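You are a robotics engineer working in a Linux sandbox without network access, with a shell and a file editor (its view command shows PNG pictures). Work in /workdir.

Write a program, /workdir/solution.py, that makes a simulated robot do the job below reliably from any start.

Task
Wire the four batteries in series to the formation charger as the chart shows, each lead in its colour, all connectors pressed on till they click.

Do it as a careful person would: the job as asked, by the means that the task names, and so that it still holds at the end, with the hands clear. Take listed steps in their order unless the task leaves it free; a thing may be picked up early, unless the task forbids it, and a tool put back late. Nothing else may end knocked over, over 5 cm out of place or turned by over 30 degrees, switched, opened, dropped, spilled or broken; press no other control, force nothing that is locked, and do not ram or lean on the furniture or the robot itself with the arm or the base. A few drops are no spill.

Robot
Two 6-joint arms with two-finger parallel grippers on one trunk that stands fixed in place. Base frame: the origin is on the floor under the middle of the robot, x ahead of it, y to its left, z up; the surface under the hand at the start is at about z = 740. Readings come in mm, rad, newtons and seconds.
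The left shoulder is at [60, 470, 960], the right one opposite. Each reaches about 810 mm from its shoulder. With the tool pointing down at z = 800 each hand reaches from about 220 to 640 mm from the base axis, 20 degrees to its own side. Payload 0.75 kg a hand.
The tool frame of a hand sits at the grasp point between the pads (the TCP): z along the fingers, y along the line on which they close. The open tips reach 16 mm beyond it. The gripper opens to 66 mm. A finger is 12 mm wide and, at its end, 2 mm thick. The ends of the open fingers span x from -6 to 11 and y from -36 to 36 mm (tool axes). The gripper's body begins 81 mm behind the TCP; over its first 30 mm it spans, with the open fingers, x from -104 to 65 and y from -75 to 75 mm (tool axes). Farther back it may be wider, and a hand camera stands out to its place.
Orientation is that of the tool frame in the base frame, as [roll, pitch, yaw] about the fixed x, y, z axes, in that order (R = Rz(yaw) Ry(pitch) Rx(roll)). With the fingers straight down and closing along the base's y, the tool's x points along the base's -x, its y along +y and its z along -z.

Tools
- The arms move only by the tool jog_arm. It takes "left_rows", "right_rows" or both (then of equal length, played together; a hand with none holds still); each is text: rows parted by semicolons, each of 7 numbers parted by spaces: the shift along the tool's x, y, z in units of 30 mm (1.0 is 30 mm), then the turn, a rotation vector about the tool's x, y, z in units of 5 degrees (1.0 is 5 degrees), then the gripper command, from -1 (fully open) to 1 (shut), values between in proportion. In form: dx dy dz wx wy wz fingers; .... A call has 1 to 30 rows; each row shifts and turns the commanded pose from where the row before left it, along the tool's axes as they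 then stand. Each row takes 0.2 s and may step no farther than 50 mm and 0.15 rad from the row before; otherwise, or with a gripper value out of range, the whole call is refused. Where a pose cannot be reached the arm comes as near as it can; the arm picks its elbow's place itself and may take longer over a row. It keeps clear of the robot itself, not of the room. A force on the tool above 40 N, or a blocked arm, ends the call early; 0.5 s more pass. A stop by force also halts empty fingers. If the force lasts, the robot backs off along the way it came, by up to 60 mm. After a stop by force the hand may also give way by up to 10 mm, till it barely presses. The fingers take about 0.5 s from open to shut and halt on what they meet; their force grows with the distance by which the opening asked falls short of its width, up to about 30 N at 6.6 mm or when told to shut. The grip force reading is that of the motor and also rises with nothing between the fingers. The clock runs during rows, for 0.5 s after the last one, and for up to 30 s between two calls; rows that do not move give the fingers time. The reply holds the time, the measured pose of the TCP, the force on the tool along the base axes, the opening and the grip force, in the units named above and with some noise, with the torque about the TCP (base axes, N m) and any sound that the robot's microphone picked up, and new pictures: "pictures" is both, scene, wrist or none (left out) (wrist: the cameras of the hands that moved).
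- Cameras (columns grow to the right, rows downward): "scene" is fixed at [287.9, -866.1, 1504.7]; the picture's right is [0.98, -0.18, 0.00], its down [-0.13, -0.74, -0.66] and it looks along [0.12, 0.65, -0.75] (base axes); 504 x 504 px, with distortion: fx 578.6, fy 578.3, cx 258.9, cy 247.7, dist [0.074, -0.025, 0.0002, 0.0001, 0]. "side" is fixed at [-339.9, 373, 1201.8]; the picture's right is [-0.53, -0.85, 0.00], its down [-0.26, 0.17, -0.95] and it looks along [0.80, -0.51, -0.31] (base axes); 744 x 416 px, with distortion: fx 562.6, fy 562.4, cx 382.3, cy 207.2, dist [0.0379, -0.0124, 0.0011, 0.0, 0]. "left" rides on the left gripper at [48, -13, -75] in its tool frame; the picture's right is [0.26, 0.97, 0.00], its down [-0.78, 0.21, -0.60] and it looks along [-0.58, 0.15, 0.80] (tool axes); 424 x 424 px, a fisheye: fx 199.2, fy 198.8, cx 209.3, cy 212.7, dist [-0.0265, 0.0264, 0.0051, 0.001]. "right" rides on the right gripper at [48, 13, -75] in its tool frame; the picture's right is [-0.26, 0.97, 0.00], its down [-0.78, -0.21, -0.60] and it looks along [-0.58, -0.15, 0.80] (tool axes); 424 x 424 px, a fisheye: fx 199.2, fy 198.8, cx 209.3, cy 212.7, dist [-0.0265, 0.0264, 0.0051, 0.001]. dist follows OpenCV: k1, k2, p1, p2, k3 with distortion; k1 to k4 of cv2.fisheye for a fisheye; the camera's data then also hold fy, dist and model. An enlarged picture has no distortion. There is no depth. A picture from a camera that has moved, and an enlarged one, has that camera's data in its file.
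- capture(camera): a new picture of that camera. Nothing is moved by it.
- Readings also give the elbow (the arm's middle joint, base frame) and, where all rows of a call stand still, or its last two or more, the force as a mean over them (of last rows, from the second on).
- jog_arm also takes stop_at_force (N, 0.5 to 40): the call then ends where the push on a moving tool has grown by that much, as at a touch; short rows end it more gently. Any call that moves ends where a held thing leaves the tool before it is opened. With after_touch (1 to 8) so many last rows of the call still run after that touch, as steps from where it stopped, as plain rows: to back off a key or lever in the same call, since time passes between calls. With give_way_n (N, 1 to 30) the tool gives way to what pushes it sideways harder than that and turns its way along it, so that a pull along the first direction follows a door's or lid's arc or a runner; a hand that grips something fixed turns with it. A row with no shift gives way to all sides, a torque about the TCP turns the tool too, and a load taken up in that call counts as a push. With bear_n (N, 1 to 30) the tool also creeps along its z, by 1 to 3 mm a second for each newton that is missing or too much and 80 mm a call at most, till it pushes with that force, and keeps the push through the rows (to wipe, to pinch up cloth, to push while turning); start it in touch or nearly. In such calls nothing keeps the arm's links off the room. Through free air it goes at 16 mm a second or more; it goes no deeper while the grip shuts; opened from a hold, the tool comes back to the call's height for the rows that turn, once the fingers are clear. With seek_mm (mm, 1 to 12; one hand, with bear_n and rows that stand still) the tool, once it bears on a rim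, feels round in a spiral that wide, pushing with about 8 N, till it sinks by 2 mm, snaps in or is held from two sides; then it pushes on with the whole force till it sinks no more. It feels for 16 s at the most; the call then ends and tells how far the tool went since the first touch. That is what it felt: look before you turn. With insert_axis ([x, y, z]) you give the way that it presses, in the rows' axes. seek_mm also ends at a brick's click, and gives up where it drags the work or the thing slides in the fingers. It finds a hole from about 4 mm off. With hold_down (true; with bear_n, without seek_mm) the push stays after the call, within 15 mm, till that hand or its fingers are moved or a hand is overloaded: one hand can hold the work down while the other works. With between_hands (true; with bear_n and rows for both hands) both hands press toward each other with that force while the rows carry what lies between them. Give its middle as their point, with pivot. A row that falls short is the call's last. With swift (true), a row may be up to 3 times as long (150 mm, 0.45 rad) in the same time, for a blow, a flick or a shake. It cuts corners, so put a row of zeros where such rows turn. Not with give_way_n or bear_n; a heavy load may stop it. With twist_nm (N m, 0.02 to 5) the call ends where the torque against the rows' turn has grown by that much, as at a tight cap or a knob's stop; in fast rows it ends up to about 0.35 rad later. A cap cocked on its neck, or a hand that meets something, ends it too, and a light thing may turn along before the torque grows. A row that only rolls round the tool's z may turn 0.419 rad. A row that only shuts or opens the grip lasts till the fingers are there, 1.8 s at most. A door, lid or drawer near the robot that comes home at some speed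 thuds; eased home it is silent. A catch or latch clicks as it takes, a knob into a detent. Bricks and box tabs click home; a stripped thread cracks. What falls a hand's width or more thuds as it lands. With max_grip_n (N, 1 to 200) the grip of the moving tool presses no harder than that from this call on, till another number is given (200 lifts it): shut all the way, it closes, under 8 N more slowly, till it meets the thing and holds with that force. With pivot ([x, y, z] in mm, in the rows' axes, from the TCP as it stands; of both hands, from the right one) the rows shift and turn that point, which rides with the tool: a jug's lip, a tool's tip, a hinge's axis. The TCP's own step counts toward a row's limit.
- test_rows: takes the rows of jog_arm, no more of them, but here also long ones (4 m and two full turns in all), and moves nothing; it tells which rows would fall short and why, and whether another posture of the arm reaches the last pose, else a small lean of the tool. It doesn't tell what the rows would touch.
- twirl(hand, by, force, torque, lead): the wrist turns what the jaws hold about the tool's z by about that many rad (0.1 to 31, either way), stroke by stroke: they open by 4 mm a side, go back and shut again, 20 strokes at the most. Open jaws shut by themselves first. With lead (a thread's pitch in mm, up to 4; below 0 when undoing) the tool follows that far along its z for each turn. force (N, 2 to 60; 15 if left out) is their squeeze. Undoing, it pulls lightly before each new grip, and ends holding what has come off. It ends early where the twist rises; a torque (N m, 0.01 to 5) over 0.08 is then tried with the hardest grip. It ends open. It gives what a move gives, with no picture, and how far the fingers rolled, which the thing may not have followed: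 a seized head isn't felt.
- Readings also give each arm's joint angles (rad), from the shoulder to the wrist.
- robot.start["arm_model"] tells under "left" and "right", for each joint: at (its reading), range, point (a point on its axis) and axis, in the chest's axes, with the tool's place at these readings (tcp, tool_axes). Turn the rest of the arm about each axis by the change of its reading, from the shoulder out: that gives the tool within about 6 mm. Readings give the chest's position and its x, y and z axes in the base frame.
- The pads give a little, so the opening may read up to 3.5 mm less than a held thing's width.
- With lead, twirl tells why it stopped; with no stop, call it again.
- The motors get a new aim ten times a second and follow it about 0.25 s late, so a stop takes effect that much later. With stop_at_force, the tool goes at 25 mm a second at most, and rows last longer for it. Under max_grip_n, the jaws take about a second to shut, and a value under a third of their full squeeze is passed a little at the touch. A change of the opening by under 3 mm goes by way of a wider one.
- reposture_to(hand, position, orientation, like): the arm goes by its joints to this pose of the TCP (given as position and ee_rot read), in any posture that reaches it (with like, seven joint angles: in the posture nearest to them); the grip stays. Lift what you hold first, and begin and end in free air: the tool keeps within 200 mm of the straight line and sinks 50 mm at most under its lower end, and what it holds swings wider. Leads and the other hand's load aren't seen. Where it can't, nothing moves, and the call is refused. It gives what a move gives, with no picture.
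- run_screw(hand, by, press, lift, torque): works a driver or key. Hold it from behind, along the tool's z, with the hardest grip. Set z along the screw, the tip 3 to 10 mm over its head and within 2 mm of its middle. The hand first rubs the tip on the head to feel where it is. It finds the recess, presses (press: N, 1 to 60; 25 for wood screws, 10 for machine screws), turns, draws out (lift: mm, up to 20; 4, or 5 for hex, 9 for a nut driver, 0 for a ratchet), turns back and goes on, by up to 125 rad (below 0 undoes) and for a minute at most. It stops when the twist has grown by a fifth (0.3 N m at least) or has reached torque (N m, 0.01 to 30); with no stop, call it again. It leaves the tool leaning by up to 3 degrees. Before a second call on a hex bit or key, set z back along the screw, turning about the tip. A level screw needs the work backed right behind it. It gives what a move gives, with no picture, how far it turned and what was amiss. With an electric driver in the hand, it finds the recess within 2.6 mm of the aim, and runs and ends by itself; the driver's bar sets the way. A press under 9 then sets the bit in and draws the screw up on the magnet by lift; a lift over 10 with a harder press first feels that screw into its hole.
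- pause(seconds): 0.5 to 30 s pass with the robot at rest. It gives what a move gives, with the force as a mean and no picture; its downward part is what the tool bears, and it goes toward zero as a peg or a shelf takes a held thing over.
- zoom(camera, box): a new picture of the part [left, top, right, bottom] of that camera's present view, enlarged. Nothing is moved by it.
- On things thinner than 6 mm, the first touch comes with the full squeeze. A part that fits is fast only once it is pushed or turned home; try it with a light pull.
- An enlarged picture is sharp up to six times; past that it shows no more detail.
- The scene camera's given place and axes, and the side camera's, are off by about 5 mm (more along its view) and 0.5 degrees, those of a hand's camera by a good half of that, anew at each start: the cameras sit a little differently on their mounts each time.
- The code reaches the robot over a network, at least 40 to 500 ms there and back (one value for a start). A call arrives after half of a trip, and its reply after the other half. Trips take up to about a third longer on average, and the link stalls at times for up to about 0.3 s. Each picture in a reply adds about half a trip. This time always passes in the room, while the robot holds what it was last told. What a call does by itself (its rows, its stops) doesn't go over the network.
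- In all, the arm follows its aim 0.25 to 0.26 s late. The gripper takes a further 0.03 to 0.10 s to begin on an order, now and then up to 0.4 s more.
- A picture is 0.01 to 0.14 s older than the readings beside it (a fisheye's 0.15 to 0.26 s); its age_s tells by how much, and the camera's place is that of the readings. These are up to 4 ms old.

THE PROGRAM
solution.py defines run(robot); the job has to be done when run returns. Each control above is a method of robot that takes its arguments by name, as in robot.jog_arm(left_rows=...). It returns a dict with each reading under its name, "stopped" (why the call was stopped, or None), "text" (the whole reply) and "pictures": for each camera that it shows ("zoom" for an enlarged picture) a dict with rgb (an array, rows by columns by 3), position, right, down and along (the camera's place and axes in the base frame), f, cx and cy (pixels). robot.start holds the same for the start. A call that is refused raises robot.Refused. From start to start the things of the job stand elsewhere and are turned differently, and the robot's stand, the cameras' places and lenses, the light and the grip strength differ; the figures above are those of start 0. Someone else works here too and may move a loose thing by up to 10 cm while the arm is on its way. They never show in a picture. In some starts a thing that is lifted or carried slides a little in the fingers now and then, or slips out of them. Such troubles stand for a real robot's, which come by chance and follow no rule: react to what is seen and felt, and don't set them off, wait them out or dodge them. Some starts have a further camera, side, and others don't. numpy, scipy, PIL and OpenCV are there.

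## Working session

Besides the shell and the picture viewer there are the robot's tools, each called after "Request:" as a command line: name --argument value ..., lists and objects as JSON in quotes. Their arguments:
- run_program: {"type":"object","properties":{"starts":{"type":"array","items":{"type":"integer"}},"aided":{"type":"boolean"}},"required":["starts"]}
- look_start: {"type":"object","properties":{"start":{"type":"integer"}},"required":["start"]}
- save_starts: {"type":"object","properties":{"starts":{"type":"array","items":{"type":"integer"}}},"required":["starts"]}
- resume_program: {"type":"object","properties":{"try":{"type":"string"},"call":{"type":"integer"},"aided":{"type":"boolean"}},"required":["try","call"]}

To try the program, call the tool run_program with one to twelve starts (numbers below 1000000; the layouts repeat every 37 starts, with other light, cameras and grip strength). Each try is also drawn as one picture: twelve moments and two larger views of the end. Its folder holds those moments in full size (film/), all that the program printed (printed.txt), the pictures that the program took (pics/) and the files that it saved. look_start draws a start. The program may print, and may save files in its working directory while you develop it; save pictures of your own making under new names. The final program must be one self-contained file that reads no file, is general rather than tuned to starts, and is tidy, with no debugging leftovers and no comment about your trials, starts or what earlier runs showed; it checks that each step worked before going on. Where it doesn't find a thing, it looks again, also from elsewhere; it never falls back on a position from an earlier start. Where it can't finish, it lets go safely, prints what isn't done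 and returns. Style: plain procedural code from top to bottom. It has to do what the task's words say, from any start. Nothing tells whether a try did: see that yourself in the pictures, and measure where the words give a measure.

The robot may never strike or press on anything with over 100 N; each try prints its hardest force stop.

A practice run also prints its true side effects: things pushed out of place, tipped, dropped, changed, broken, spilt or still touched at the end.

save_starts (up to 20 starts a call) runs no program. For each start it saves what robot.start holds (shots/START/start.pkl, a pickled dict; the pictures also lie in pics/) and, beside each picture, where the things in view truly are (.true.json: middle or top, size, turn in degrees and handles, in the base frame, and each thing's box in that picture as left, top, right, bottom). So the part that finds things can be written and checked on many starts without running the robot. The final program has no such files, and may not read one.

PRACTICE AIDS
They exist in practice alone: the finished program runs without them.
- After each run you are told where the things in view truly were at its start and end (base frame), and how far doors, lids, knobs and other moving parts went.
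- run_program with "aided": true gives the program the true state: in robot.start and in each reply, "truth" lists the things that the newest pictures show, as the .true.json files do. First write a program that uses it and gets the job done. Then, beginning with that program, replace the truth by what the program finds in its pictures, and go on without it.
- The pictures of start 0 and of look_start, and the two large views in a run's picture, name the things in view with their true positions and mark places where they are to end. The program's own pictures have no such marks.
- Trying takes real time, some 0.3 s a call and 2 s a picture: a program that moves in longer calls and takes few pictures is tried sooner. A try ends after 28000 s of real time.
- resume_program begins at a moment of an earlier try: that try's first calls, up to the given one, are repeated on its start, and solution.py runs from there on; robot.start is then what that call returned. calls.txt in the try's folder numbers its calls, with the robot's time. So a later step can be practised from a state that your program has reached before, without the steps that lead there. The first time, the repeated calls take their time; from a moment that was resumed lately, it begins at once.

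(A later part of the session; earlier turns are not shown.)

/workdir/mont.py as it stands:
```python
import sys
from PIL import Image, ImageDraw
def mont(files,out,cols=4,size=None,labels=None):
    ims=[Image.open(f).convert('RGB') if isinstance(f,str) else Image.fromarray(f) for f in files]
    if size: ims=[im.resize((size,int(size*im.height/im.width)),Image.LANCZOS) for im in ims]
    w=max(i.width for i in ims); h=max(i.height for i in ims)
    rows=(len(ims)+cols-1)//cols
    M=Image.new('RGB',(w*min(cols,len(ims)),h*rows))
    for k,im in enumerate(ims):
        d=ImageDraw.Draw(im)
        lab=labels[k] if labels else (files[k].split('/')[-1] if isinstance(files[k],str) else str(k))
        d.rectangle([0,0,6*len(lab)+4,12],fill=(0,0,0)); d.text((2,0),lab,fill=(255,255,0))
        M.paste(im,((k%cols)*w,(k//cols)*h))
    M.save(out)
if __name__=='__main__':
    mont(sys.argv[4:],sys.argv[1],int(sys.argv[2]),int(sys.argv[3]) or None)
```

```bash
cd /workdir; cat src/a_base.py src/b_air.py
```

```text
"""Wires four batteries in series to the formation charger.

Each arm first calibrates itself on the batteries' yellow vent caps. Then the program looks for the
connectors, follows the cables to pair them, picks them up one by one and presses each on its post
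till a click is heard. In the end it looks whether any post is bare.
Lengths are in mm and angles in rad; a pose is a 4 x 4 matrix.
"""
from types import SimpleNamespace as Record

import cv2
import numpy as np
from scipy.optimize import least_squares
from scipy.spatial import cKDTree
from scipy.spatial.transform import Rotation

TABLE = 740.0

# The battery tray and the charger, in their own frame: its origin is on the floor under the tray's middle.
CAPS = np.array([(x, side * (31.3 + 19.5 * k), 829.2) for x in (-23, 23) for side in (-1, 1) for k in range(6)])
POSTS = {'A+': (-62, 124), 'A-': (-62, 36), 'B+': (-62, -36), 'B-': (-62, -124), 'C+': (62, -124),
         'C-': (62, -36), 'D+': (62, 36), 'D-': (62, 124), 'charger+': (-62, 220), 'charger-': (62, 220)}
POST_TOP, POST_FOOT, SEAT = 843.0, 828.5, 830.0
WIRING = [('blue', ('D-', 'charger-'), 0), ('red', ('charger+', 'A+'), 180),  # colour, posts, where the cable hangs
          ('black', ('C-', 'D+'), 0), ('black', ('A-', 'B+'), 180), ('black', ('B-', 'C+'), -90)]
LOOKOUTS = {'right': [(-110, -170), (0, -200), (120, -170), (170, -340), (20, -370), (-120, -340)],
            'left': [(-115, 250), (-110, 410), (0, 335), (90, 420), (120, 250)],
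            'strips': [(-120, -30), (-120, 130), (140, 130), (140, -30)]}
BLOCKS = [((-97, -162, TABLE), (97, 162, 777)), ((-84, -136, TABLE), (84, 136, 826)),
          ((-30, -150, TABLE), (30, 150, 831)), ((-98, 186, TABLE), (98, 314, 827))]
BENCH = (-188, -470), (420, 485)
NEIGHBOURS = [((-200, -900, 0), (500, -474, 775)), ((70, -900, 0), (500, -520, 870)),
              ((240, -1100, 0), (500, -595, 1010)), ((-200, 540, 0), (500, 900, 770)),
              ((-200, 600, 0), (500, 1000, 900))]

# A connector, in its own frame: z runs from the mouth to the top, x along the boot that holds the cable.
RADIUS, HEIGHT, BOOT_LEVEL, BOOT_RADIUS, BOOT_END = 11.0, 33.0, 20.0, 3.6, 21.0
CABLE_ROOT, CABLE_LENGTH, CABLE_HANGS = 18.0, 220.0, (24.0, 0.0, BOOT_LEVEL)
COLOURS = ('black', 'red', 'blue')

# Failed attempts at a lead's second end before its first is plugged anew; seconds before the program gives up
MOST_SETBACKS, PATIENCE = 4, 4200.0
PIVOT_COST = 1.2

# The arms
JOINT_LOW = np.array([-2.95, -1.70, 0.42, -2.95, 0.25, -2.95])
JOINT_HIGH = np.array([2.95, 1.21, 2.90, 2.95, 2.10, 2.95])
UPPER_ARM, FOREARM, HAND = np.array([60.0, 0.0, 300.0]), 300.0, 199.7
JOINT_SAG = np.array([0.0, 4.0, 2.5, 11.0, 5.0, 0.0]) / 1e5
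JOINT_PLAY = np.array([0.002, 0.013, 0.007, 0.0015, 0.0022, 0.0022])
JOINT_STIFFNESS = np.array([76e3, 275e3, 300e3, 50e3, 115e3, 30e3])
DOWN = np.diag([-1.0, 1.0, -1.0])
UP = np.array([0.0, 0.0, 1.0])
FULL_OPENING, PICK_OPENING = 66.0, 31.0
PINCH, TOP_PINCH = np.array([2.9, 0.0, 12.7]), 30.2
HEADINGS = np.radians(np.arange(0, 360, 7.5))
FINGER_DEPTHS = [0, 4, 9, 15, 22, 32, 43, 55, 68, 80]

world = Record()


# ---------------------------------------------------------------- geometry

def unit(v):
    return v / (np.linalg.norm(v, axis=-1, keepdims=True) + 1e-12)


def norm(v):
    return np.linalg.norm(v, axis=-1)


def turn(axis, angle):
    """Rotation matrices about the x, y or z axis (0, 1, 2)."""
    angle = np.asarray(angle, float)
    i, j = (axis + 1) % 3, (axis + 2) % 3
    R = np.zeros(angle.shape + (3, 3))
    R[..., axis, axis] = 1
    R[..., i, i] = R[..., j, j] = np.cos(angle)
    R[..., j, i] = np.sin(angle)
    R[..., i, j] = -np.sin(angle)
    return R


def pose(p=(0, 0, 0), R=np.eye(3)):
    p, R = np.asarray(p, float), np.asarray(R, float)
    T = np.zeros(np.broadcast_shapes(p.shape[:-1], R.shape[:-2]) + (4, 4))
    T[..., :3, :3], T[..., :3, 3], T[..., 3, 3] = R, p, 1
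    return T


def inverse(T):
    R = np.swapaxes(T[..., :3, :3], -1, -2)
    return pose(-(R @ T[..., :3, 3:])[..., 0], R)


def nudge(x):
    """The pose that a shift and a rotation vector make."""
    return pose(x[:3], Rotation.from_rotvec(x[3:6]).as_matrix())


def place(T, points):
    """Points of T's frame, given in the outer frame."""
    points = np.asarray(points, float)
    if points.ndim == 1:
        return T[..., :3, :3] @ points + T[..., :3, 3]
    return points @ np.swapaxes(T[..., :3, :3], -1, -2) + T[..., None, :3, 3]


def shifted(T, shift):
    return pose(T[..., :3, 3] + shift, T[..., :3, :3])


def shifted_to(points, z):
    return np.concatenate([points[..., :2], np.full(points.shape[:-1] + (1,), float(z))], -1)


def drawn_back(T, distance):
    return T @ pose((0, 0, -distance))


def spin_between(A, B):
    """The rotation vector from the pose A to the pose B, in A's axes."""
    return Rotation.from_matrix(A[:3, :3].T @ B[:3, :3]).as_rotvec()


def middle_of(T):
    """The middle of a connector at the pose T."""
    return place(T, (0, 0, HEIGHT / 2))


def in_fixture(points):
    """Points of the base frame, given in the tray's frame."""
    return place(inverse(world.fixture), points)


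def angle_range(first, beyond, step):
    """Angles for a range of degrees."""
    return np.radians(np.arange(first, beyond, step))


def combinations(*values):
    return [v.ravel() for v in np.meshgrid(*values, indexing='ij')]


# ---------------------------------------------------------------- kinematics

def chain(arm, q):
    """The elbow's and the wrist's place and the tool's pose at these joint angles."""
    upper = turn(2, arm.side * q[..., 0]) @ turn(1, q[..., 1])
    fore = upper @ turn(1, q[..., 2])
    R = fore @ turn(2, arm.side * q[..., 3]) @ turn(1, q[..., 4]) @ turn(2, arm.side * q[..., 5])
    elbow = arm.shoulder + upper @ UPPER_ARM
    wrist = elbow + FOREARM * fore[..., 2]
    return elbow, wrist, pose(wrist + HAND * R[..., 2], R)


def forward(arm, q):
    return chain(arm, q)[2]


def solve(arm, T):
    """Joint angles for a tool pose; NaN where it is out of reach."""
    w = T[..., :3, 3] - HAND * T[..., :3, 2] - arm.shoulder
    upper, bend = norm(UPPER_ARM), np.arctan2(UPPER_ARM[0], UPPER_ARM[2])
    azimuth = np.arctan2(w[..., 1], w[..., 0])
    cosine = (norm(w) ** 2 - upper ** 2 - FOREARM ** 2) / (2 * upper * FOREARM)
    elbow = np.arccos(np.where(abs(cosine) <= 1, cosine, np.nan))
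    pitch = np.arctan2(norm(w[..., :2]), w[..., 2])
    pitch = pitch - np.arctan2(FOREARM * np.sin(elbow), upper + FOREARM * np.cos(elbow))
    M = np.swapaxes(turn(2, azimuth) @ turn(1, pitch + elbow), -1, -2) @ T[..., :3, :3]
    return np.stack([arm.side * azimuth, pitch - bend, elbow + bend, arm.side * np.arctan2(M[..., 1, 2], M[..., 0, 2]),
                     np.arccos(np.clip(M[..., 2, 2], -1, 1)), arm.side * np.arctan2(M[..., 2, 1], -M[..., 2, 0])], -1)


def slack(arm, q):
    """How far the joints are from their limits; negative where a pose can't be taken."""
    read = q - arm.offset
    return np.nan_to_num(np.minimum(read - JOINT_LOW, JOINT_HIGH - read).min(-1), nan=-1.0)


def jacobian(arm, q):
    T, moved = forward(arm, q), forward(arm, q + 1e-5 * np.eye(6))
    spin = Rotation.from_matrix(moved[:, :3, :3] @ T[:3, :3].T).as_rotvec()
    return np.hstack([moved[:, :3, 3] - T[:3, 3], spin]).T / 1e-5


def sag(arm, q):
    """How far the motors' aim has to lead for the hand's weight."""
    height = place(forward(arm, q + 1e-4 * np.eye(7, 6)), (0, 0, -130))[:, 2]
    return JOINT_SAG * (height[:6] - height[6]) / 1e-4


def new_arm(name, start):
    side = -1 if name == 'left' else 1
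    right, along = unit(np.array([-0.256 * side, 0.9667, 0])), unit(np.array([-0.5768, -0.1527 * side, 0.8025]))
    down = unit(np.cross(along, right))
    mount = pose((48.2, 12.7 * side, -75), np.column_stack([np.cross(down, along), down, along]))
    shoulder = np.add(start['chest position'], start['arm_model'][name]['point'][1]).round()
    return Record(name=name, side=side, shoulder=shoulder, mount=mount, mount_error=np.zeros(6), offset=np.zeros(6),
                  read=None, aim=None, way=np.zeros(6), lead=np.zeros(6), play=JOINT_PLAY.copy(), opening=FULL_OPENING,
                  optics=None, parked=False, table_colour=np.array([157.0, 175.0, 152.0]))


def joints(arm):
    """The true joint angles."""
    return arm.read + arm.offset


def tool(arm):
    return forward(arm, joints(arm))


# ---------------------------------------------------------------- motion

def note(reply):
    """Takes in the readings of a reply, and counts the clicks and pops that it tells of."""
    world.reply = reply
    world.clicks += 'snap' in str(reply.get('heard'))
    world.pops += 'pop' in str(reply.get('heard'))
    for arm in world.arms:
        R = Rotation.from_euler('xyz', reply[arm.name + '_ee_rot']).as_matrix()
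        given = np.delete(reply[arm.name + '_joint angles'], 2)
        q = solve(arm, pose(reply[arm.name + '_position'], R))
        arm.read = q if np.all(abs(q - given) < 0.03) else given
    return reply


def resume(arm):
    """Sets the commanded pose anew, to where the arm stands."""
    reply = world.reply
    arm.aim, arm.way, arm.lead = arm.read, np.zeros(6), np.zeros(6)
    try:
        note(world.robot.reposture_to(hand=arm.name, position=reply[arm.name + '_position'],
                                      orientation=reply[arm.name + '_ee_rot'], like=reply[arm.name + '_joint angles']))
    except world.robot.Refused:
        arm.aim = arm.read + sag(arm, arm.read)


def jog(arm, rows, **options):
    """Tells whether these rows all ran. A stop or a search leaves the commanded pose where the arm stands."""
    try:
        stopped = note(world.robot.jog_arm(**{arm.name + '_rows': ';'.join(rows)}, **options))['stopped']
    except world.robot.Refused:
        resume(arm)
        return False
    if stopped or options:
        arm.aim, arm.way, arm.lead = arm.read, np.zeros(6), np.zeros(6)
    return not stopped


def send(arm, aims, rest=1):
    """Jogs through these motor aims, one a row; tells whether all rows ran."""
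    fingers, arm.parked = f'{1 - 2 * arm.opening / FULL_OPENING:.3f}', False
    rows = []
    for aim in aims:
        step = inverse(forward(arm, arm.aim)) @ forward(arm, aim)
        spin = Rotation.from_matrix(step[:3, :3]).as_rotvec()
        parts = int(max(norm(step[:3, 3]) / 48, norm(spin) / 0.145)) + 1
        for part in range(parts):
            shift = Rotation.from_rotvec(-spin * part / parts).apply(step[:3, 3]) / parts
            rows.append(' '.join(f'{v:.5f}' for v in [*shift / 30, *np.degrees(spin / parts) / 5]) + ' ' + fingers)
        arm.aim = aim
    rows += ['0 0 0 0 0 0 ' + fingers] * rest
    return all(jog(arm, rows[first:first + 30]) for first in range(0, len(rows), 30))


def follow(arm, path, speed=35.0, rest=1, force=None):
    """Moves along a path of true joint angles at `speed` mm a row, with the aim ahead by the joints' sag and friction.

    A move in touch with something gives the `force` to bear down with; one in free air teaches how far ahead to aim.
    """
    if not np.isfinite(path).all():
        return False
    path, way = np.vstack([joints(arm), path]), arm.way
    T = forward(arm, path)
    spin = Rotation.from_matrix(np.swapaxes(T[:-1, :3, :3], 1, 2) @ T[1:, :3, :3]).magnitude()
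    shift, swing = norm(np.diff(T[:, :3, 3], axis=0)), abs(np.diff(path, axis=0)).max(1)
    length = np.max([shift / speed, spin / 0.13, swing / 0.15], axis=0)
    length = np.concatenate([[0], np.cumsum(length + 1e-9)])
    marks = np.linspace(0, length[-1], int(length[-1]) + 2)
    path = np.column_stack([np.interp(marks, length, column) for column in path.T])
    push = -jacobian(arm, path[-1])[2] * force / JOINT_STIFFNESS if force else 0
    aims = []
    for step, q in zip(np.diff(path, axis=0), path[1:]):
        arm.way = np.where(abs(step) > 0.0003, np.sign(step), arm.way)
        aims.append(q - arm.offset + sag(arm, q) + arm.lead + arm.way * arm.play + push)
    if not send(arm, aims, rest):
        return False
    if force is None:
        if abs(path[-1] - path[0]).max() < 0.1:
            change = 0.3 * (arm.way * way < 0) * arm.way * np.clip(path[-1] - joints(arm), -0.01, 0.01)
            arm.play = np.clip(arm.play + change, 0.3 * JOINT_PLAY, 2.5 * JOINT_PLAY)
        arm.lead = arm.aim - arm.read - sag(arm, joints(arm)) - arm.way * arm.play
        if abs(arm.lead).max() > 0.06:
            resume(arm)
    return True


def straight(arm, goal):
    """The joint path on which the tool goes straight to the pose `goal`."""
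    start = tool(arm)
    shift, spin = goal[:3, 3] - start[:3, 3], spin_between(start, goal)
    part = np.linspace(0, 1, int(max(norm(shift) / 8, norm(spin) / 0.05)) + 2)[1:, None]
    return solve(arm, pose(start[:3, 3] + part * shift, start[:3, :3] @ Rotation.from_rotvec(part * spin).as_matrix()))


def glide(arm, goal, speed=12.0, rest=1, force=None):
    """Takes the tool straight to the pose `goal`; tells whether it could."""
    path = straight(arm, goal)
    if slack(arm, path).min() < -0.09 or abs(np.diff(np.vstack([joints(arm), path]), axis=0)).max() > 0.5:
        return False
    return follow(arm, path, speed, rest, force)


def creep(arm, goal, point, force=None):
    """A fine step to `goal`, exact for a point of the tool; the wrist spares the stickier joints a turn back."""
    q, now, weight = joints(arm), tool(arm), np.array([1, 1, 0.6, 40, 40, 40])
    J = jacobian(arm, q)
    J[:3] += np.cross(J[3:].T, now[:3, :3] @ point).T
    error = weight * np.append(place(goal, point) - place(now, point), now[:3, :3] @ spin_between(now, goal))
    J = weight[:, None] * J
    steps = [np.linalg.solve((J * free).T @ (J * free) + 30 * np.eye(6), (J * free).T @ error)
             for free in np.column_stack(combinations([1, 0], [1, 0], [1, 0], [1], [1], [1]))]
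    costs = [norm(J @ step - error) + 0.35 * norm(J[:3] * arm.play * (step * arm.way < -0.0003)).sum()
             for step in steps]
    return follow(arm, [q + steps[np.argmin(costs)]], 4.0, 1, force)


def felt(arm):
    return np.array(world.reply[arm.name + '_ft_force'])


def settle(arm, goal, point, tolerance):
    """Creeps to `goal` unless something resists; tells how far off a point of the tool still is."""
    before = felt(arm)
    for tries in range(9):
        error = norm((place(tool(arm), point) - place(goal, point)) * (1, 1, 0.5))
        resisted = tries > 1 and norm(felt(arm) - before) > 15 and norm(felt(arm)) > 20
        if error < tolerance + 0.3 * max(tries - 2, 0) or tries == 8 or resisted or not creep(arm, goal, point):
            return error


def grip(arm, opening, rest=2):
    arm.opening = opening
    send(arm, [], rest)


# ---------------------------------------------------------------- cameras

def picture_of(arm, picture):
    """A picture of the hand's camera, with the joint angles and the opening at which it was taken."""
    axes = Rotation.from_matrix(np.column_stack([picture[k] for k in ('right', 'down', 'along')])).as_matrix()
    view = Record(arm=arm, rgb=np.asarray(picture['rgb']), read=arm.read, width=world.reply[arm.name + '_width'],
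                  lens=inverse(forward(arm, arm.read) @ arm.mount) @ pose(picture['position'], axes),
                  focal=np.array([picture['f'], picture.get('fy', picture['f'])]),
                  middle=np.array([picture['cx'], picture['cy']]) - 0.5,
                  fisheye=np.array(picture['dist']) if picture.get('model') == 'fisheye' else None)
    aim_view(view)
    return view


def aim_view(view):
    """Works out where the tool and the camera were for a picture, by the present calibration."""
    view.tool = forward(view.arm, view.read + view.arm.offset)
    view.pose = view.tool @ view.arm.mount @ nudge(view.arm.mount_error) @ view.lens


def capture(arm):
    view = picture_of(arm, world.robot.capture(camera=arm.name)['pictures'][arm.name])
    arm.optics = view
    return view


def close_up(arm, target, radius):
    """An enlarged picture of the ball of this radius round `target`."""
    local = place(inverse(tool(arm) @ arm.mount @ nudge(arm.mount_error)), target)
    size = np.array(arm.optics.rgb.shape[1::-1])
    half = np.clip(arm.optics.focal[0] * radius / norm(local), 36, 120)
    middle = np.clip(pixels(arm.optics, local), half, size - half)
    box = [int(v) for v in (*(middle - half), *(middle + half))]
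    return classify(picture_of(arm, world.robot.zoom(camera=arm.name, box=box)['pictures']['zoom']))


def bent(view, angle):
    """How far from a fisheye picture's middle, in focal lengths, a ray at this angle lies."""
    k, square = view.fisheye, angle * angle
    return angle * (1 + square * (k[0] + square * (k[1] + square * (k[2] + square * k[3]))))


def pixels(view, local):
    """Where points given in the camera's axes lie in the picture."""
    if view.fisheye is None:
        return local[..., :2] / np.maximum(local[..., 2:], 1e-3) * view.focal + view.middle
    radius = norm(local[..., :2]) + 1e-9
    scale = bent(view, np.arctan2(radius, local[..., 2])) / radius
    return local[..., :2] * scale[..., None] * view.focal + view.middle


def project(view, points):
    return pixels(view, (points - view.pose[:3, 3]) @ view.pose[:3, :3])


def rays(view, uv):
    """The directions, in the base frame, in which these pixels look."""
    xy = (np.asarray(uv, float) - view.middle) / view.focal
    if view.fisheye is None:
        local = unit(np.concatenate([xy, np.ones_like(xy[..., :1])], -1))
    else:
        angles = np.linspace(0, 1.6, 400)
        angle = np.interp(norm(xy), bent(view, angles), angles)[..., None]
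        local = np.concatenate([unit(xy) * np.sin(angle), np.cos(angle)], -1)
    return local @ view.pose[:3, :3].T


def on_level(view, uv, z):
    """Where the rays of these pixels come down to the height z."""
    direction = rays(view, uv)
    return view.pose[:3, 3] + direction * ((z - view.pose[2, 3]) / np.minimum(direction[..., 2], -1e-3))[..., None]


# ---------------------------------------------------------------- keeping clear

def finger_points(opening, margin=0.0):
    """Points on the fingers' surfaces in the tool's frame, by finger, by depth behind the tip and round the section."""
    side, depth, across, outward = combinations([-1, 1], FINGER_DEPTHS, [0, 0.5, 1], [0, 1])
    back, front = -2.2 - 0.32 * depth - margin, 8 + 0.18 * depth + np.interp(depth, [55, 68], [0, 7]) + margin
    inner, outer = opening / 2 + 0.08 * depth - margin, opening / 2 + 2.3 + 0.38 * depth + margin
    return np.column_stack([back + across * (front - back), side * (inner + outward * (outer - inner)),
                            16 - depth + margin * (depth == 0)])


def body_balls(arm):
    """Balls (x, y, z, radius) that cover the gripper's rail, motor and cameras, in the tool's frame."""
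    rail = [(x, y, -98, 18) for x in (-10, 10) for y in range(-60, 61, 20)]
    roots = [(x, y, -72, 16) for x in (-10, 10) for y in (-40, -20, 20, 40)]
    big_camera = [(x, y, z, radius) for x, z, radius in ((-108, -127, 29), (-78, -146, 25), (-50, -150, 23))
                  for y in (-10, 10)]
    small_camera, motor = [(54, 14 * arm.side, -83, 15)], [(0, 0, -135, 42), (0, 0, -185, 50)]
    return np.array(rail + roots + big_camera + small_camera + motor, float)


def box_distance(points, low, high):
    out = np.maximum(np.subtract(low, points), np.subtract(points, high))
    return norm(np.maximum(out, 0)) + np.minimum(out.max(-1), 0)


def pillar_distance(points, x, y, radius, top):
    out = np.stack([np.hypot(points[..., 0] - x, points[..., 1] - y) - radius, points[..., 2] - top], -1)
    return norm(np.maximum(out, 0)) + np.minimum(out.max(-1), 0)


def rod_distance(points, a, b, radius):
    part = np.clip((points - a) @ (b - a) / max((b - a) @ (b - a), 1e-6), 0, 1)
    return norm(points - a - part[..., None] * (b - a)) - radius


def fixture_distance(points):
    """How far points are from the tray, the batteries and the charger."""
    return np.min([box_distance(in_fixture(points), low, high) for low, high in BLOCKS], axis=0)


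def room_distance(points, spare=None, posts=True):
    """How far points are from all that stands fast; the post named `spare` doesn't count."""
    distances = [points[..., 2] - TABLE, box_distance(points, (-400, -900, 0), (195, 900, 838))]
    distances += [pillar_distance(points, *arm.shoulder[:2], 95, 1000) for arm in world.arms]
    if world.fixture is not None:
        local = in_fixture(points)
        distances += [box_distance(local, low, high) for low, high in BLOCKS + NEIGHBOURS]
        for name, (x, y) in POSTS.items() if posts else ():
            distances.append(pillar_distance(local, x, y, 12.5, POST_FOOT + 0.5))
            if name != spare:
                radius, top = (14, POST_FOOT + 35) if name in world.plugged else (6, POST_TOP)
                distances.append(pillar_distance(local, x, y, radius, top))
    if world.chart is not None:
        local = place(inverse(world.chart), points)
        board = 0.94 * local[..., 0] - 0.34 * (local[..., 2] - TABLE)
        stand = box_distance(local, (0, -world.chart_width, 0), (210, world.chart_width, 1012))
        distances.append(np.maximum(stand, -board))
    return np.min(distances, axis=0)


def loose_distance(points, spare=None):
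    """How far points are from the connectors that lie about, but for `spare`."""
    distances = [np.full(points.shape[:-1], 500.0)]
    for other in world.loose:
        if other is not spare:
            distances += [rod_distance(points, *place(other.pose, [(0, 0, 7), (0, 0, 26)]), 13),
                          rod_distance(points, *place(other.pose, [(0, 0, 20), (18, 0, 20)]), 4)]
    return np.min(distances, axis=0)


def body_clearance(arm, q, post=None, spare=None):
    """The least gap between the room and the gripper's body or the forearm."""
    elbow, wrist, T = chain(arm, q)
    balls = body_balls(arm)
    forearm = wrist[..., None, :] + np.linspace(0.15, 0.75, 4)[:, None] * (elbow - wrist)[..., None, :]
    points = np.concatenate([place(T, balls[:, :3]), forearm], -2)
    gaps = np.minimum(room_distance(points, post), loose_distance(points, spare))
    return (gaps - np.append(balls[:, 3], [42] * 4)).min(-1)


def finger_clearance(T, opening, post=None, spare=None):
    points = place(T, finger_points(opening))
    return np.minimum(room_distance(points, post), loose_distance(points, spare)).min(-1)


def clearance(arm, q):
    """The least gap between the room and the arm."""
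    tips = place(forward(arm, q), finger_points(arm.opening)[1::6])
    return np.minimum(body_clearance(arm, q), np.minimum(room_distance(tips), loose_distance(tips)).min(-1) - 5)


def between(corners):
    """A joint path through these joint angles, in small steps."""
    return np.vstack([np.linspace(a, b, int(abs(b - a).max() / 0.04) + 2) for a, b in zip(corners, corners[1:])])


def travel(arm, goal, room=45.0):
    """Takes the empty hand to these joint angles, as high over everything as needed."""
    start, best = joints(arm), None
    for angle in (0, 0.1, 0.2, 0.35, 0.5, 0.7):
        rise = np.array([0, -angle, 0, 0, 0, 0])
        path = between([start, np.maximum(start + rise, JOINT_LOW), np.maximum(goal + rise, JOINT_LOW), goal])
        gaps, tips = clearance(arm, path), forward(arm, path)[:, :3, 3]
        needed = np.minimum(gaps[0] + 0.3 * norm(tips - tips[0]), gaps[-1] + 0.3 * norm(tips - tips[-1]))
        lack = (np.minimum(room, needed) - gaps).max()
        if best is None or lack < best[0] - 1:
            best = lack, path, gaps.min() - min(gaps[0], gaps[-1], 10)
        if lack < 3:
            break
    return best[2] > -3 and follow(arm, best[1], 45.0, rest=2)


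def park(arm):
    arm.parked = arm.parked or travel(arm, solve(arm, pose(arm.shoulder + (260, 0, 110), DOWN)))


def make_way(arm):
    """Parks the other arm."""
    park(world.arms[arm is world.arms[0]])


def vantage_points(arm, target, distances, room=30.0):
    """Joint angles from which the hand's camera has `target` in free view, and the lines of sight."""
    heading, tilt, roll, distance = combinations(angle_range(0, 360, 20), np.radians([-40, -25, -12, 0, 15, 30, 45]),
                                                 np.radians([-35, -18, 0, 18, 35]), distances)
    R = turn(2, heading) @ turn(1, -tilt) @ turn(0, roll) @ DOWN
    sight = R @ unit(np.array([-0.24, -0.08 * arm.side, 0.97]))
    q = solve(arm, pose(target - R @ arm.mount[:3, 3] - distance[:, None] * sight, R))
    good = (slack(arm, q) > 0.08) & (q[:, 4] > 0.45) & (sight[:, 2] < -0.55) & (abs(q[:, 3]) < 1.3)
    good[good] = clearance(arm, q[good]) > room
    return q[good], sight[good]
```

```bash
cd /workdir; cat runs/033_start306/solution.py; cp runs/033_start306/solution.py probe.py; sed -n '1,60p' runs/032_start306/calls.txt | cut -c1-200 | paste - - - 
```

```text
import numpy as np
from PIL import Image
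def run(robot):
    print(robot.start['text'])
    for cam in ('scene','side','right'):
        try: Image.fromarray(np.asarray(robot.capture(camera=cam)['pictures'][cam]['rgb'])).save(f'my_{cam}.png')
        except Exception as e: print(cam,e)
1 0.8 s reposture_to	2 4.0 s jog_arm	3 4.8 s reposture_to
4 7.0 s jog_arm	5 10.4 s jog_arm	6 10.5 s capture
7 13.1 s jog_arm	8 13.1 s capture	9 17.8 s jog_arm
10 17.9 s capture	11 21.2 s jog_arm	12 21.3 s capture
13 23.8 s jog_arm	14 23.9 s capture	15 30.8 s jog_arm
16 32.2 s jog_arm	17 32.3 s capture	18 35.2 s jog_arm
19 35.3 s capture	20 39.4 s jog_arm	21 39.4 s capture
22 41.5 s jog_arm	23 41.6 s capture	24 47.0 s jog_arm
25 47.1 s capture	26 52.0 s jog_arm	27 52.1 s capture
28 59.0 s jog_arm	29 62.9 s jog_arm	30 63.0 s capture
31 69.2 s jog_arm	32 69.3 s capture	33 72.6 s jog_arm
34 72.7 s capture	35 75.4 s jog_arm	36 75.5 s capture
37 82.8 s jog_arm	38 85.5 s jog_arm	39 85.6 s capture
40 88.6 s jog_arm	41 88.7 s capture	42 92.0 s jog_arm
43 92.0 s capture	44 96.8 s jog_arm	45 96.9 s capture
46 102.5 s jog_arm	47 102.6 s capture	48 108.5 s jog_arm
49 108.6 s capture	50 116.2 s jog_arm	51 116.3 s capture
52 118.5 s jog_arm	53 118.5 s capture	54 125.2 s jog_arm
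55 128.3 s jog_arm	56 128.4 s capture	57 133.9 s jog_arm
58 134.0 s capture	59 138.3 s jog_arm	60 141.1 s jog_arm
```

```bash
cd /workdir; cat > probe.py <<'E'
def run(robot):
    print(robot.start['text'])
E
cp probe.py solution.py
```

```text
(no output)
```

Request:
resume_program --try "032_start306" --call 287

```text
start 306: the program ran to its end; ended at 598 s after 0 calls; force stops 0; side effects: form plug0a is still touched; picture: runs/034_start306/film.png
truly, at the start (base frame, mm): red lead middle [421.0, 268.0, 749.0]; red connector middle [324.0, 217.0, 756.0], turned 4.0 degrees; red connector middle [529.0, 261.0, 756.0], turned -172.0 degrees; black lead middle [448.0, -334.0, 752.0]; black connector middle [324.0, -373.0, 756.0], turned 13.0 degrees; black connector middle [529.0, -329.0, 756.0], turned -62.0 degrees; black lead middle [446.0, -374.0, 753.0]; black connector middle [334.0, -429.0, 756.0], turned 72.0 degrees; black connector middle [539.0, -385.0, 756.0], turned 64.0 degrees; black lead middle [448.0, -477.0, 749.0]; black connector middle [324.0, -483.0, 756.0], turned -8.0 degrees; black connector middle [528.0, -440.0, 756.0], turned -87.0 degrees; blue lead middle [458.0, 313.0, 751.0]; blue connector middle [334.0, 271.0, 756.0], turned -4.0 degrees; blue connector middle [539.0, 315.0, 756.0], turned 67.0 degrees
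truly, at the end (base frame, mm): red lead middle [424.0, 104.0, 843.0]; red connector middle [411.0, 24.0, 852.0], turned 114.0 degrees; red connector middle [413.0, 120.0, 847.0], turned 111.0 degrees; black lead middle [448.0, -334.0, 752.0]; black connector middle [324.0, -373.0, 756.0], turned 13.0 degrees; black connector middle [529.0, -329.0, 756.0], turned -62.0 degrees; black lead middle [446.0, -374.0, 753.0]; black connector middle [334.0, -429.0, 756.0], turned 72.0 degrees; black connector middle [539.0, -385.0, 756.0], turned 64.0 degrees; black lead middle [448.0, -477.0, 749.0]; black connector middle [324.0, -483.0, 756.0], turned -8.0 degrees; black connector middle [528.0, -440.0, 756.0], turned -87.0 degrees; blue lead middle [519.0, 123.0, 865.0]; blue connector middle [537.0, 24.0, 847.0], turned 103.0 degrees; blue connector middle [537.0, 120.0, 847.0], turned 53.0 degrees; knurled thumb nut middle [400.0, -590.0, 750.0], turned -90.0 degrees
time: 597.6
left_position: [383.3, 6.9, 865.7]
left_ee_rot: [-2.772, 1.37, -2.579]
left_ft_force: [-1.6, 1.9, 0.9]
left_mean force: [-0.24, 2.08, 7.01]
left_wrist_torque: [0.06, 0.09, -0.08]
left_width: 20.7
left_finger_force: 19.9
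left_joint angles: [1.316, 0.948, 0.0, 1.279, -1.463, 1.401, 2.285]
left_elbow: [129.9, 200.9, 1086.0]
right_position: [310.9, -479.3, 1073.6]
right_ee_rot: [-3.089, -0.009, 3.103]
right_ft_force: [0.3, 0.7, -0.7]
right_mean force: [0.05, 0.11, 0.05]
right_wrist_torque: [-0.01, -0.01, 0.02]
right_width: 66.0
right_finger_force: 0.0
right_joint angles: [0.005, -0.349, 0.0, 1.883, -0.052, 1.618, 0.038]
right_elbow: [14.1, -470.0, 1261.9]
left joints allow a turn about the tool's z of: [5.236, -0.698]
the left tool went since the first touch: [-6.8, -0.6, -8.4]
chest position: [-0.3, -0.1, 960.1]
chest axes: [[1.0, 0.0, 0.0001], [0.0, 1.0, 0.0], [-0.0001, 0.0, 1.0]]
stopped in row 2 (left hand): it sank and bears again, or is held from two sides; the commanded pose is now the measured one
```

```bash
cd /workdir; cp final_v9.py solution.py; cat runs/034*/printed.txt
```

```text
time: 597.6
left_position: [383.3, 6.9, 865.7]
left_ee_rot: [-2.772, 1.37, -2.579]
left_ft_force: [-1.6, 1.9, 0.9]
left_mean force: [-0.24, 2.08, 7.01]
left_wrist_torque: [0.06, 0.09, -0.08]
left_width: 20.7
left_finger_force: 19.9
left_joint angles: [1.316, 0.948, 0.0, 1.279, -1.463, 1.401, 2.285]
left_elbow: [129.9, 200.9, 1086.0]
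right_position: [310.9, -479.3, 1073.6]
right_ee_rot: [-3.089, -0.009, 3.103]
right_ft_force: [0.3, 0.7, -0.7]
right_mean force: [0.05, 0.11, 0.05]
right_wrist_torque: [-0.01, -0.01, 0.02]
right_width: 66.0
right_finger_force: 0.0
right_joint angles: [0.005, -0.349, 0.0, 1.883, -0.052, 1.618, 0.038]
right_elbow: [14.1, -470.0, 1261.9]
left joints allow a turn about the tool's z of: [5.236, -0.698]
the left tool went since the first touch: [-6.8, -0.6, -8.4]
chest position: [-0.3, -0.1, 960.1]
chest axes: [[1.0, 0.0, 0.0001], [0.0, 1.0, 0.0], [-0.0001, 0.0, 1.0]]
stopped in row 2 (left hand): it sank and bears again, or is held from two sides; the commanded pose is now the measured one
```

```bash
cd /workdir; cat pic_at.py; ls runs/032_start306/pics | grep -v json | tr '\n' ' '; echo; awk 'NR>=287 && NR<=596 {d=$2-p; p=$2; printf "%s:%s%.1f ", $1, ($4=="jog_arm"?"":$4" "), d}' runs/032_start306/calls.txt; echo; cat src/f_job.py
```

```text
import sys,glob
def pic(run,s,t):
    calls=[l.split() for l in open(f'runs/{run}_start{s}/calls.txt')]
    Z=[float(c[1]) for c in calls if len(c)>3 and c[3]=='zoom']; F=sorted(glob.glob(f'runs/{run}_start{s}/pics/*_zoom.png'),key=lambda f:int(f.split('/')[-1].split('_')[0]))
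    k=min(range(len(Z)),key=lambda k:abs(Z[k]-t)); return F[k-len(Z)]
if __name__=='__main__':
    from mont import mont
    L=[a.split(':') for a in sys.argv[2:]]
    mont([pic(sys.argv[1],int(a[0]),float(a[1])) for a in L],'view/a.png',4,330,[':'.join(a) for a in L])
000_left.png 000_right.png 000_scene.png 000_side.png 007_right.png 010_right.png 012_right.png 015_right.png 017_right.png 021_right.png 023_right.png 026_right.png 028_right.png 031_right.png 033_right.png 038_left.png 041_left.png 043_left.png 046_left.png 050_left.png 053_left.png 055_left.png 058_left.png 061_left.png 064_left.png 067_left.png 069_left.png 073_right.png 076_right.png 080_left.png 082_left.png 084_left.png 086_left.png 089_left.png 092_left.png 094_left.png 096_left.png 098_left.png 100_left.png 103_zoom.png 105_zoom.png 107_zoom.png 112_zoom.png 148_left.png 150_left.png 152_left.png 154_left.png 156_left.png 159_zoom.png 161_zoom.png 163_zoom.png 168_zoom.png 192_zoom.png 201_left.png 203_left.png 205_left.png 207_left.png 209_left.png 212_zoom.png 214_zoom.png 216_zoom.png 220_zoom.png 246_left.png 248_left.png 250_left.png 252_left.png 254_left.png 257_zoom.png 259_zoom.png 261_zoom.png 266_zoom.png 293_left.png 295_left.png 298_left.png 300_left.png 302_left.png 304_zoom.png 306_zoom.png 308_zoom.png 314_zoom.png 332_zoom.png 350_right.png 352_right.png 354_right.png 356_right.png 358_right.png 360_right.png 363_zoom.png 365_zoom.png 367_zoom.png 371_zoom.png 404_right.png 406_right.png 409_right.png 411_right.png 413_right.png 415_right.png 417_zoom.png 419_zoom.png 421_zoom.png 426_zoom.png 449_right.png 451_right.png 453_right.png 455_right.png 457_right.png 459_right.png 461_zoom.png 464_zoom.png 466_zoom.png 470_zoom.png 497_right.png 499_right.png 501_right.png 503_right.png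 505_right.png 507_right.png 509_zoom.png 511_zoom.png 513_zoom.png 518_zoom.png 531_right.png 533_right.png 535_right.png 537_right.png 539_right.png 541_right.png 543_zoom.png 546_zoom.png 548_zoom.png 552_zoom.png 573_zoom.png 581_right.png 583_right.png 585_right.png 587_right.png 589_right.png 591_right.png 593_zoom.png 595_zoom.png 598_zoom.png 602_zoom.png 624_right.png 626_right.png 628_right.png 630_right.png 632_right.png 634_right.png 637_zoom.png 639_zoom.png 641_zoom.png 645_zoom.png 659_right.png 661_right.png 663_right.png 665_right.png 667_right.png 669_right.png 691_zoom.png 727_right.png 729_right.png 731_right.png 733_right.png 735_right.png 737_right.png 739_zoom.png 741_zoom.png 744_zoom.png 748_zoom.png 766_right.png 768_right.png 770_right.png 772_right.png 774_right.png 776_right.png 778_zoom.png 780_zoom.png 782_zoom.png 787_zoom.png 814_right.png 816_right.png 818_right.png 820_right.png 822_right.png 824_right.png 826_zoom.png 828_zoom.png 831_zoom.png 835_zoom.png 854_right.png 856_right.png 858_right.png 860_right.png 862_right.png 864_right.png 866_right.png 869_left.png 871_left.png 873_left.png 
287:597.6 288:1.2 289:1.5 290:3.6 291:zoom 0.1 292:10.3 293:2.0 294:1.2 295:1.1 296:1.0 297:7.7 298:1.2 299:1.2 300:1.2 301:1.2 302:1.0 303:1.5 304:1.4 305:2.0 306:8.6 307:2.4 308:capture 0.1 309:2.0 310:capture 0.0 311:2.0 312:capture 0.1 313:3.0 314:capture 0.1 315:4.0 316:capture 0.1 317:2.2 318:capture 0.1 319:19.0 320:zoom 0.1 321:3.5 322:zoom 0.1 323:2.8 324:zoom 0.0 325:7.9 326:1.4 327:1.4 328:zoom 0.1 329:1.4 330:0.9 331:1.1 332:0.9 333:1.0 334:1.2 335:1.2 336:1.2 337:1.2 338:1.0 339:1.0 340:1.8 341:1.8 342:6.8 343:3.4 344:3.1 345:1.4 346:1.2 347:1.0 348:6.9 349:1.2 350:1.2 351:1.1 352:1.2 353:1.2 354:1.2 355:1.0 356:1.6 357:1.4 358:2.0 359:3.5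 360:capture 0.0 361:2.4 362:capture 0.1 363:2.9 364:capture 0.1 365:2.4 366:capture 0.1 367:3.4 368:capture 0.0 369:2.4 370:capture 0.1 371:15.2 372:zoom 0.1 373:5.8 374:zoom 0.0 375:4.0 376:zoom 0.1 377:4.2 378:1.4 379:1.3 380:zoom 0.1 381:1.3 382:1.2 383:0.9 384:1.2 385:1.0 386:1.0 387:1.0 388:1.0 389:1.0 390:1.8 391:1.8 392:7.1 393:2.8 394:1.6 395:1.2 396:1.2 397:14.5 398:1.6 399:1.4 400:2.0 401:8.5 402:capture 0.1 403:5.0 404:capture 0.1 405:2.2 406:capture 0.1 407:1.9 408:capture 0.1 409:2.3 410:capture 0.1 411:2.0 412:capture 0.0 413:17.8 414:zoom 0.0 415:3.2 416:zoom 0.1 417:6.0 418:zoom 0.1 419:8.0 420:1.4 421:1.4 422:zoom 0.1 423:1.4 424:1.2 425:1.2 426:1.0 427:1.0 428:1.0 429:1.8 430:1.8 431:6.9 432:4.6 433:3.3 434:1.2 435:1.2 436:1.1 437:3.0 438:1.2 439:1.2 440:1.1 441:1.2 442:1.2 443:1.0 444:1.6 445:1.4 446:2.0 447:2.7 448:capture 0.1 449:1.8 450:capture 0.1 451:1.9 452:capture 0.1 453:2.0 454:capture 0.1 455:2.2 456:capture 0.1 457:2.0 458:capture 0.1 459:14.6 460:zoom 0.1 461:2.8 462:zoom 0.0 463:4.6 464:zoom 0.1 465:7.2 466:1.4 467:1.6 468:zoom 0.1 469:1.4 470:1.0 471:1.2 472:1.0 473:1.2 474:1.0 475:1.8 476:1.8 477:1.5 478:1.4 479:2.0 480:6.1 481:capture 0.0 482:5.3 483:capture 0.1 484:2.0 485:capture 0.0 486:2.1 487:capture 0.0 488:5.1 489:capture 0.1 490:2.2 491:capture 0.1 492:10.8 493:zoom 0.1 494:3.6 495:zoom 0.1 496:4.4 497:zoom 0.1 498:5.2 499:1.4 500:1.6 501:zoom 0.1 502:1.4 503:1.2 504:1.0 505:1.2 506:1.0 507:1.8 508:1.8 509:6.9 510:6.6 511:1.4 512:1.2 513:1.0 514:1.2 515:18.2 516:1.2 517:1.2 518:1.2 519:1.2 520:3.4 521:zoom 0.0 522:12.0 523:1.6 524:1.0 525:1.4 526:1.4 527:2.0 528:2.3 529:capture 0.1 530:2.1 531:capture 0.1 532:2.7 533:capture 0.1 534:2.0 535:capture 0.1 536:4.0 537:capture 0.0 538:2.2 539:capture 0.1 540:9.8 541:zoom 0.1 542:3.4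 543:zoom 0.1 544:6.4 545:zoom 0.0 546:6.3 547:1.4 548:1.3 549:zoom 0.1 550:1.4 551:1.0 552:1.0 553:1.0 554:1.2 555:1.0 556:1.0 557:1.2 558:1.0 559:0.9 560:1.0 561:1.0 562:1.8 563:1.9 564:4.6 565:1.6 566:1.2 567:2.4 568:1.4 569:2.0 570:2.3 571:capture 0.1 572:2.2 573:capture 0.1 574:2.9 575:capture 0.1 576:1.9 577:capture 0.1 578:4.6 579:capture 0.1 580:2.2 581:capture 0.1 582:8.9 583:zoom 0.1 584:5.0 585:zoom 0.1 586:4.8 587:zoom 0.1 588:5.9 589:1.4 590:1.4 591:zoom 0.1 592:1.4 593:1.2 594:1.2 595:1.2 596:reposture_to 0.8 
# ---------------------------------------------------------------- the job

def done(link):
    return sum(end.clicked for end in ends_on(link)) == 2


def count_loose(colour):
    return sum(2 - len(ends_on(link)) for link in world.links if link.colour == colour)


def dubious(connector):
    """Whether this may be no connector at all, but a dark spot on the batteries or a knot of cables."""
    return connector.colour == 'black' and (connector.middle[2] > TABLE + 35 or connector.flaw > 0.9)


def observe(colour):
    """Finds the loose connectors of a colour, and their cables; looks farther while some are missing."""
    near, far = ('right', 'left') if colour == 'black' else ('left', 'right')
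    views, count = [], count_loose(colour)
    for stage, side in enumerate((near, 'strips', far)):
        views += survey(LOOKOUTS[side])
        world.loose = []
        found = find_connectors(views, colour, count, [753])
        if stage and len(found) < count:
            found = find_connectors(views, colour, count, [753, 775, 795, 815])
        if len(found) == count and all(connector.middle[2] < TABLE + 35 for connector in found):
            break
    for other in COLOURS:
        if other != colour and count_loose(other) and (stage or 'black' not in (colour, other)):
            find_connectors(views, other, count_loose(other), [753])
    for name in {connector.colour for connector in world.loose}:
        pair_up(views, name)
    return found


def mismatch(connector, end):
    """What speaks against a connector being on the lead of `end`: it isn't where that lay, or was there before."""
    if end.post is None:
        return 0.0
    stood_by = any(norm(connector.middle - spot) < 7 for spot in end.bystanders)
    return min((norm(connector.middle - end.far_end) / 35) ** 2, 12) - 6 + 25 * stood_by


def pair_up(views, colour):
    """Gives each loose connector of a colour its lead's other end, how sure that is, and the course of its cable."""
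    loose = [connector for connector in world.loose if connector.colour == colour]
    ends = loose + [ends_on(link)[0] for link in world.links if link.colour == colour and len(ends_on(link)) == 1]
    cables = trace_cables(views, colour, ends) if len(ends) > 1 else {}
    costs = {(one, other): cost + mismatch(ends[one], ends[other]) - 24 for (one, other), (cost, _) in cables.items()}
    singles = count_loose(colour) - len(loose) + 2 * sum(map(dubious, loose))
    ways = sorted((sum(costs[pair] for pair in pairs), pairs) for pairs in pairings(list(range(len(ends))), singles))
    for pair in ways[0][1]:
        cost, course = cables[pair]
        sureness = min([total - ways[0][0] for total, pairs in ways if pair not in pairs], default=99)
        cable = np.linspace(course[:-1], course[1:], 3, endpoint=False).reshape(-1, 3) if cost < 15 else None
        for one, other in (pair, pair[::-1]):
            ends[one].partner, ends[one].sureness, ends[one].cable = ends[other], sureness, cable


def bare_posts(posts, distances):
    """Those of these posts whose bright tops show in pictures from above."""
    views = survey([POSTS[post] for post in posts], POST_TOP, distances)
    marks = [tuple(mark[:2]) for match in filter(None, map(match_posts, views)) for mark in match.marks]
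    return [post for post in posts if POSTS[post] in marks]


def check_posts():
    """Strikes off the connectors whose posts show bare, and do so again at a second look."""
    for post in bare_posts(bare_posts(list(world.plugged), (190, 230)), (150, 175)):
        del world.plugged[post]


def surplus():
    """By how many the connectors that count as clicked exceed the clicks less the pops that were heard."""
    return sum(end.clicked for end in world.plugged.values()) - world.clicks + world.pops


def mend(former_surplus):
    """After a pop, strikes off the connector that came off, or presses on each till the loose one has clicked."""
    check_posts()
    for post in list(world.plugged)[::-1]:
        if surplus() > former_surplus:
            press_top(post)


def best_option(link, connectors):
    """The best choice of connector, arm, grasp and post for the next end of a link; None if there is no way.

    A connector is plugged as it is picked, or pivoted in the fingers first; failing that, it is laid down elsewhere.
    """
    posts, kinds, options = [post for post in link.posts if post not in world.plugged], grasps(), []
    ends, laying_down = ends_on(link), 7 + 0.4 * (abs(kinds.lean) - 1.3) ** 2
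    for arm in world.arms:
        near = [connector for connector in connectors if norm(connector.middle - arm.shoulder) < 780]
        picks = [(connector, *pick_costs(arm, connector, kinds)) for connector in near]
        for post in posts if picks else ():
            seats = seat_costs(arm, post, kinds.poses[0, kinds.direct])
            for connector, pick, q in picks:
                anchor, rest = (ends[0].middle, 0.0) if ends else choose_spot(arm, link, post, connector)
                plugging = plugging_costs(kinds, q, seats, boot_costs(link, post, anchor))
                plugging = np.minimum(plugging, PIVOT_COST + pivoting_costs(kinds, plugging))
                costs = pick + np.minimum(plugging, laying_down)
                if np.isfinite(costs.min()):
                    options.append(Record(arm=arm, connector=connector, post=post, anchor=anchor, rest=rest,
                                          cost=costs.min(), grasp=kinds.poses.reshape(-1, 4, 4)[costs.argmin()]))
    return min(options, key=lambda option: option.cost + option.rest, default=None)


def in_a_heap(link, option, source):
    """Whether both the held lead, its other end at `source`, and another of its colour lie where that end is to go."""
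    others = [other for other in world.loose if other.colour == link.colour and other is not option.connector.partner]
    taken = any(norm(other.middle - option.anchor) < 70 for other in others)
    own = min(norm(source - option.anchor), norm(option.connector.middle - option.anchor))
    return link.colour == 'black' and link.clearings < 3 and own < 120 and taken


def deliver(link, option, held, source):
    """Plugs the held connector, or else puts it down.

    A first end's partner, now at `source`, is laid where it is easy to find, or else out of the way
    if this lead isn't to be plugged yet.
    """
    arm, post, first = option.arm, option.post, not ends_on(link)
    anchor, hover, pops = source if first else option.anchor, None, world.pops
    if not (first and in_a_heap(link, option, source)):
        held = pivot(arm, held, link, post, anchor)
        hover = choose_heading(arm, held, link, post, option.anchor)[1]
    if first:
        spot, wrist, link.setbacks = option.anchor, hover, 0
        if hover is None:
            spot, wrist = parking_spot(arm, source, option.anchor), tool(arm)
            link.clearings += 1
        world.tried.append(spot)
        anchor = spot if lay(arm, held, wrist, source, spot) else source
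    failed = []
    while hover is not None and not plug(arm, held, link, post, anchor, failed):
        held, seen = check_hold(arm, held, link, post, anchor)
        if not seen or world.pops > pops or len(failed) == 3:
            break
        held = pivot(arm, held, link, post, anchor)
        hover = choose_heading(arm, held, link, post, anchor)[1]
    if post not in world.plugged:
        set_down(arm, held, link, post, anchor, option.anchor)


def advance(link):
    """Looks for the next end of a link on the table, takes it and delivers it."""
    connectors = observe(link.colour)
    if ends_on(link):
        connectors = [end for end in connectors if end.partner is ends_on(link)[0] and end.sureness > 5]
    else:
        connectors = [end for end in connectors if end.partner is None or end.partner.post is None]
    option = best_option(link, connectors)
    if option is None:
        link.setbacks += MOST_SETBACKS
        return
    connector = option.connector
    for end in ends_on(link):
        end.far_end = connector.middle
    if examine(option.arm, connector):
        option = best_option(link, [connector])
    else:
        world.phantoms.append(connector.middle)
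        option = None
    world.tried.append(connector.middle)
    link.setbacks += 1 if option else 2
    held = take(option.arm, connector, option.grasp) if option else None
    if held is not None and lift(option.arm):
        world.loose = [other for other in world.loose if other is not connector]
        deliver(link, option, held, (connector.partner or connector).middle)


def replug(link, end):
    """Pulls an end off its post and plugs it anew: it hasn't clicked, or its lead's other end can't be had."""
    observe(link.colour)
    del world.plugged[end.post]
    option, clicks, pops = best_option(link, [end]), world.clicks, world.pops
    held = take(option.arm, end, option.grasp) if option else None
    if held is not None and end.clicked and not pull_off(option.arm):
        let_go(option.arm)
    elif held is not None and lift(option.arm):
        deliver(link, option, check_hold(option.arm, held, link, end.post, end.far_end)[0], end.far_end)
        return
    world.plugged[end.post], link.setbacks = end, MOST_SETBACKS - 1
    if held is not None:
        end.clicked = (end.clicked or world.clicks > clicks) and world.pops == pops
    check_posts()


def wire(link):
    """Works on a link till both its ends have clicked or the tries are used up."""
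    world.loose, world.tried, world.failed_grasps, world.phantoms = [], [], [], []
    for _ in range(12):
        ends, former_surplus = sorted(ends_on(link), key=lambda end: end.clicked), surplus()
        if done(link) or world.reply['time'] > PATIENCE:
            return
        link.spots = link.spots or {post: laying_spots(link, post) for post in link.posts}
        if ends and (not ends[0].clicked or link.setbacks >= MOST_SETBACKS):
            replug(link, ends[0])
        else:
            advance(link)
        if surplus() > former_surplus:
            mend(former_surplus)
```

```bash
cd /workdir; python3 -c "
from mont import mont
P='runs/032_start306/pics/'
L=['573_zoom','581_right','583_right','585_right','593_zoom','595_zoom','598_zoom','602_zoom','624_right','626_right','628_right','637_zoom','639_zoom','641_zoom','645_zoom','691_zoom']
mont([P+a+'.png' for a in L],'view/a.png',4,400,L)
"; ls runs/032_start306/film runs/033_start306/film
```

```text
runs/032_start306/film:
00_0s.png
01_47s.png
02_103s.png
03_153s.png
04_241s.png
05_399s.png
06_563s.png
07_891s.png
08_1047s.png
09_1237s.png
10_1524s.png
11_1691s.png

runs/033_start306/film:
00_0s.png
01_47s.png
02_89s.png
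03_134s.png
04_209s.png
05_313s.png
06_399s.png
07_563s.png
08_801s.png
09_995s.png
10_1172s.png
11_1262s.png
```

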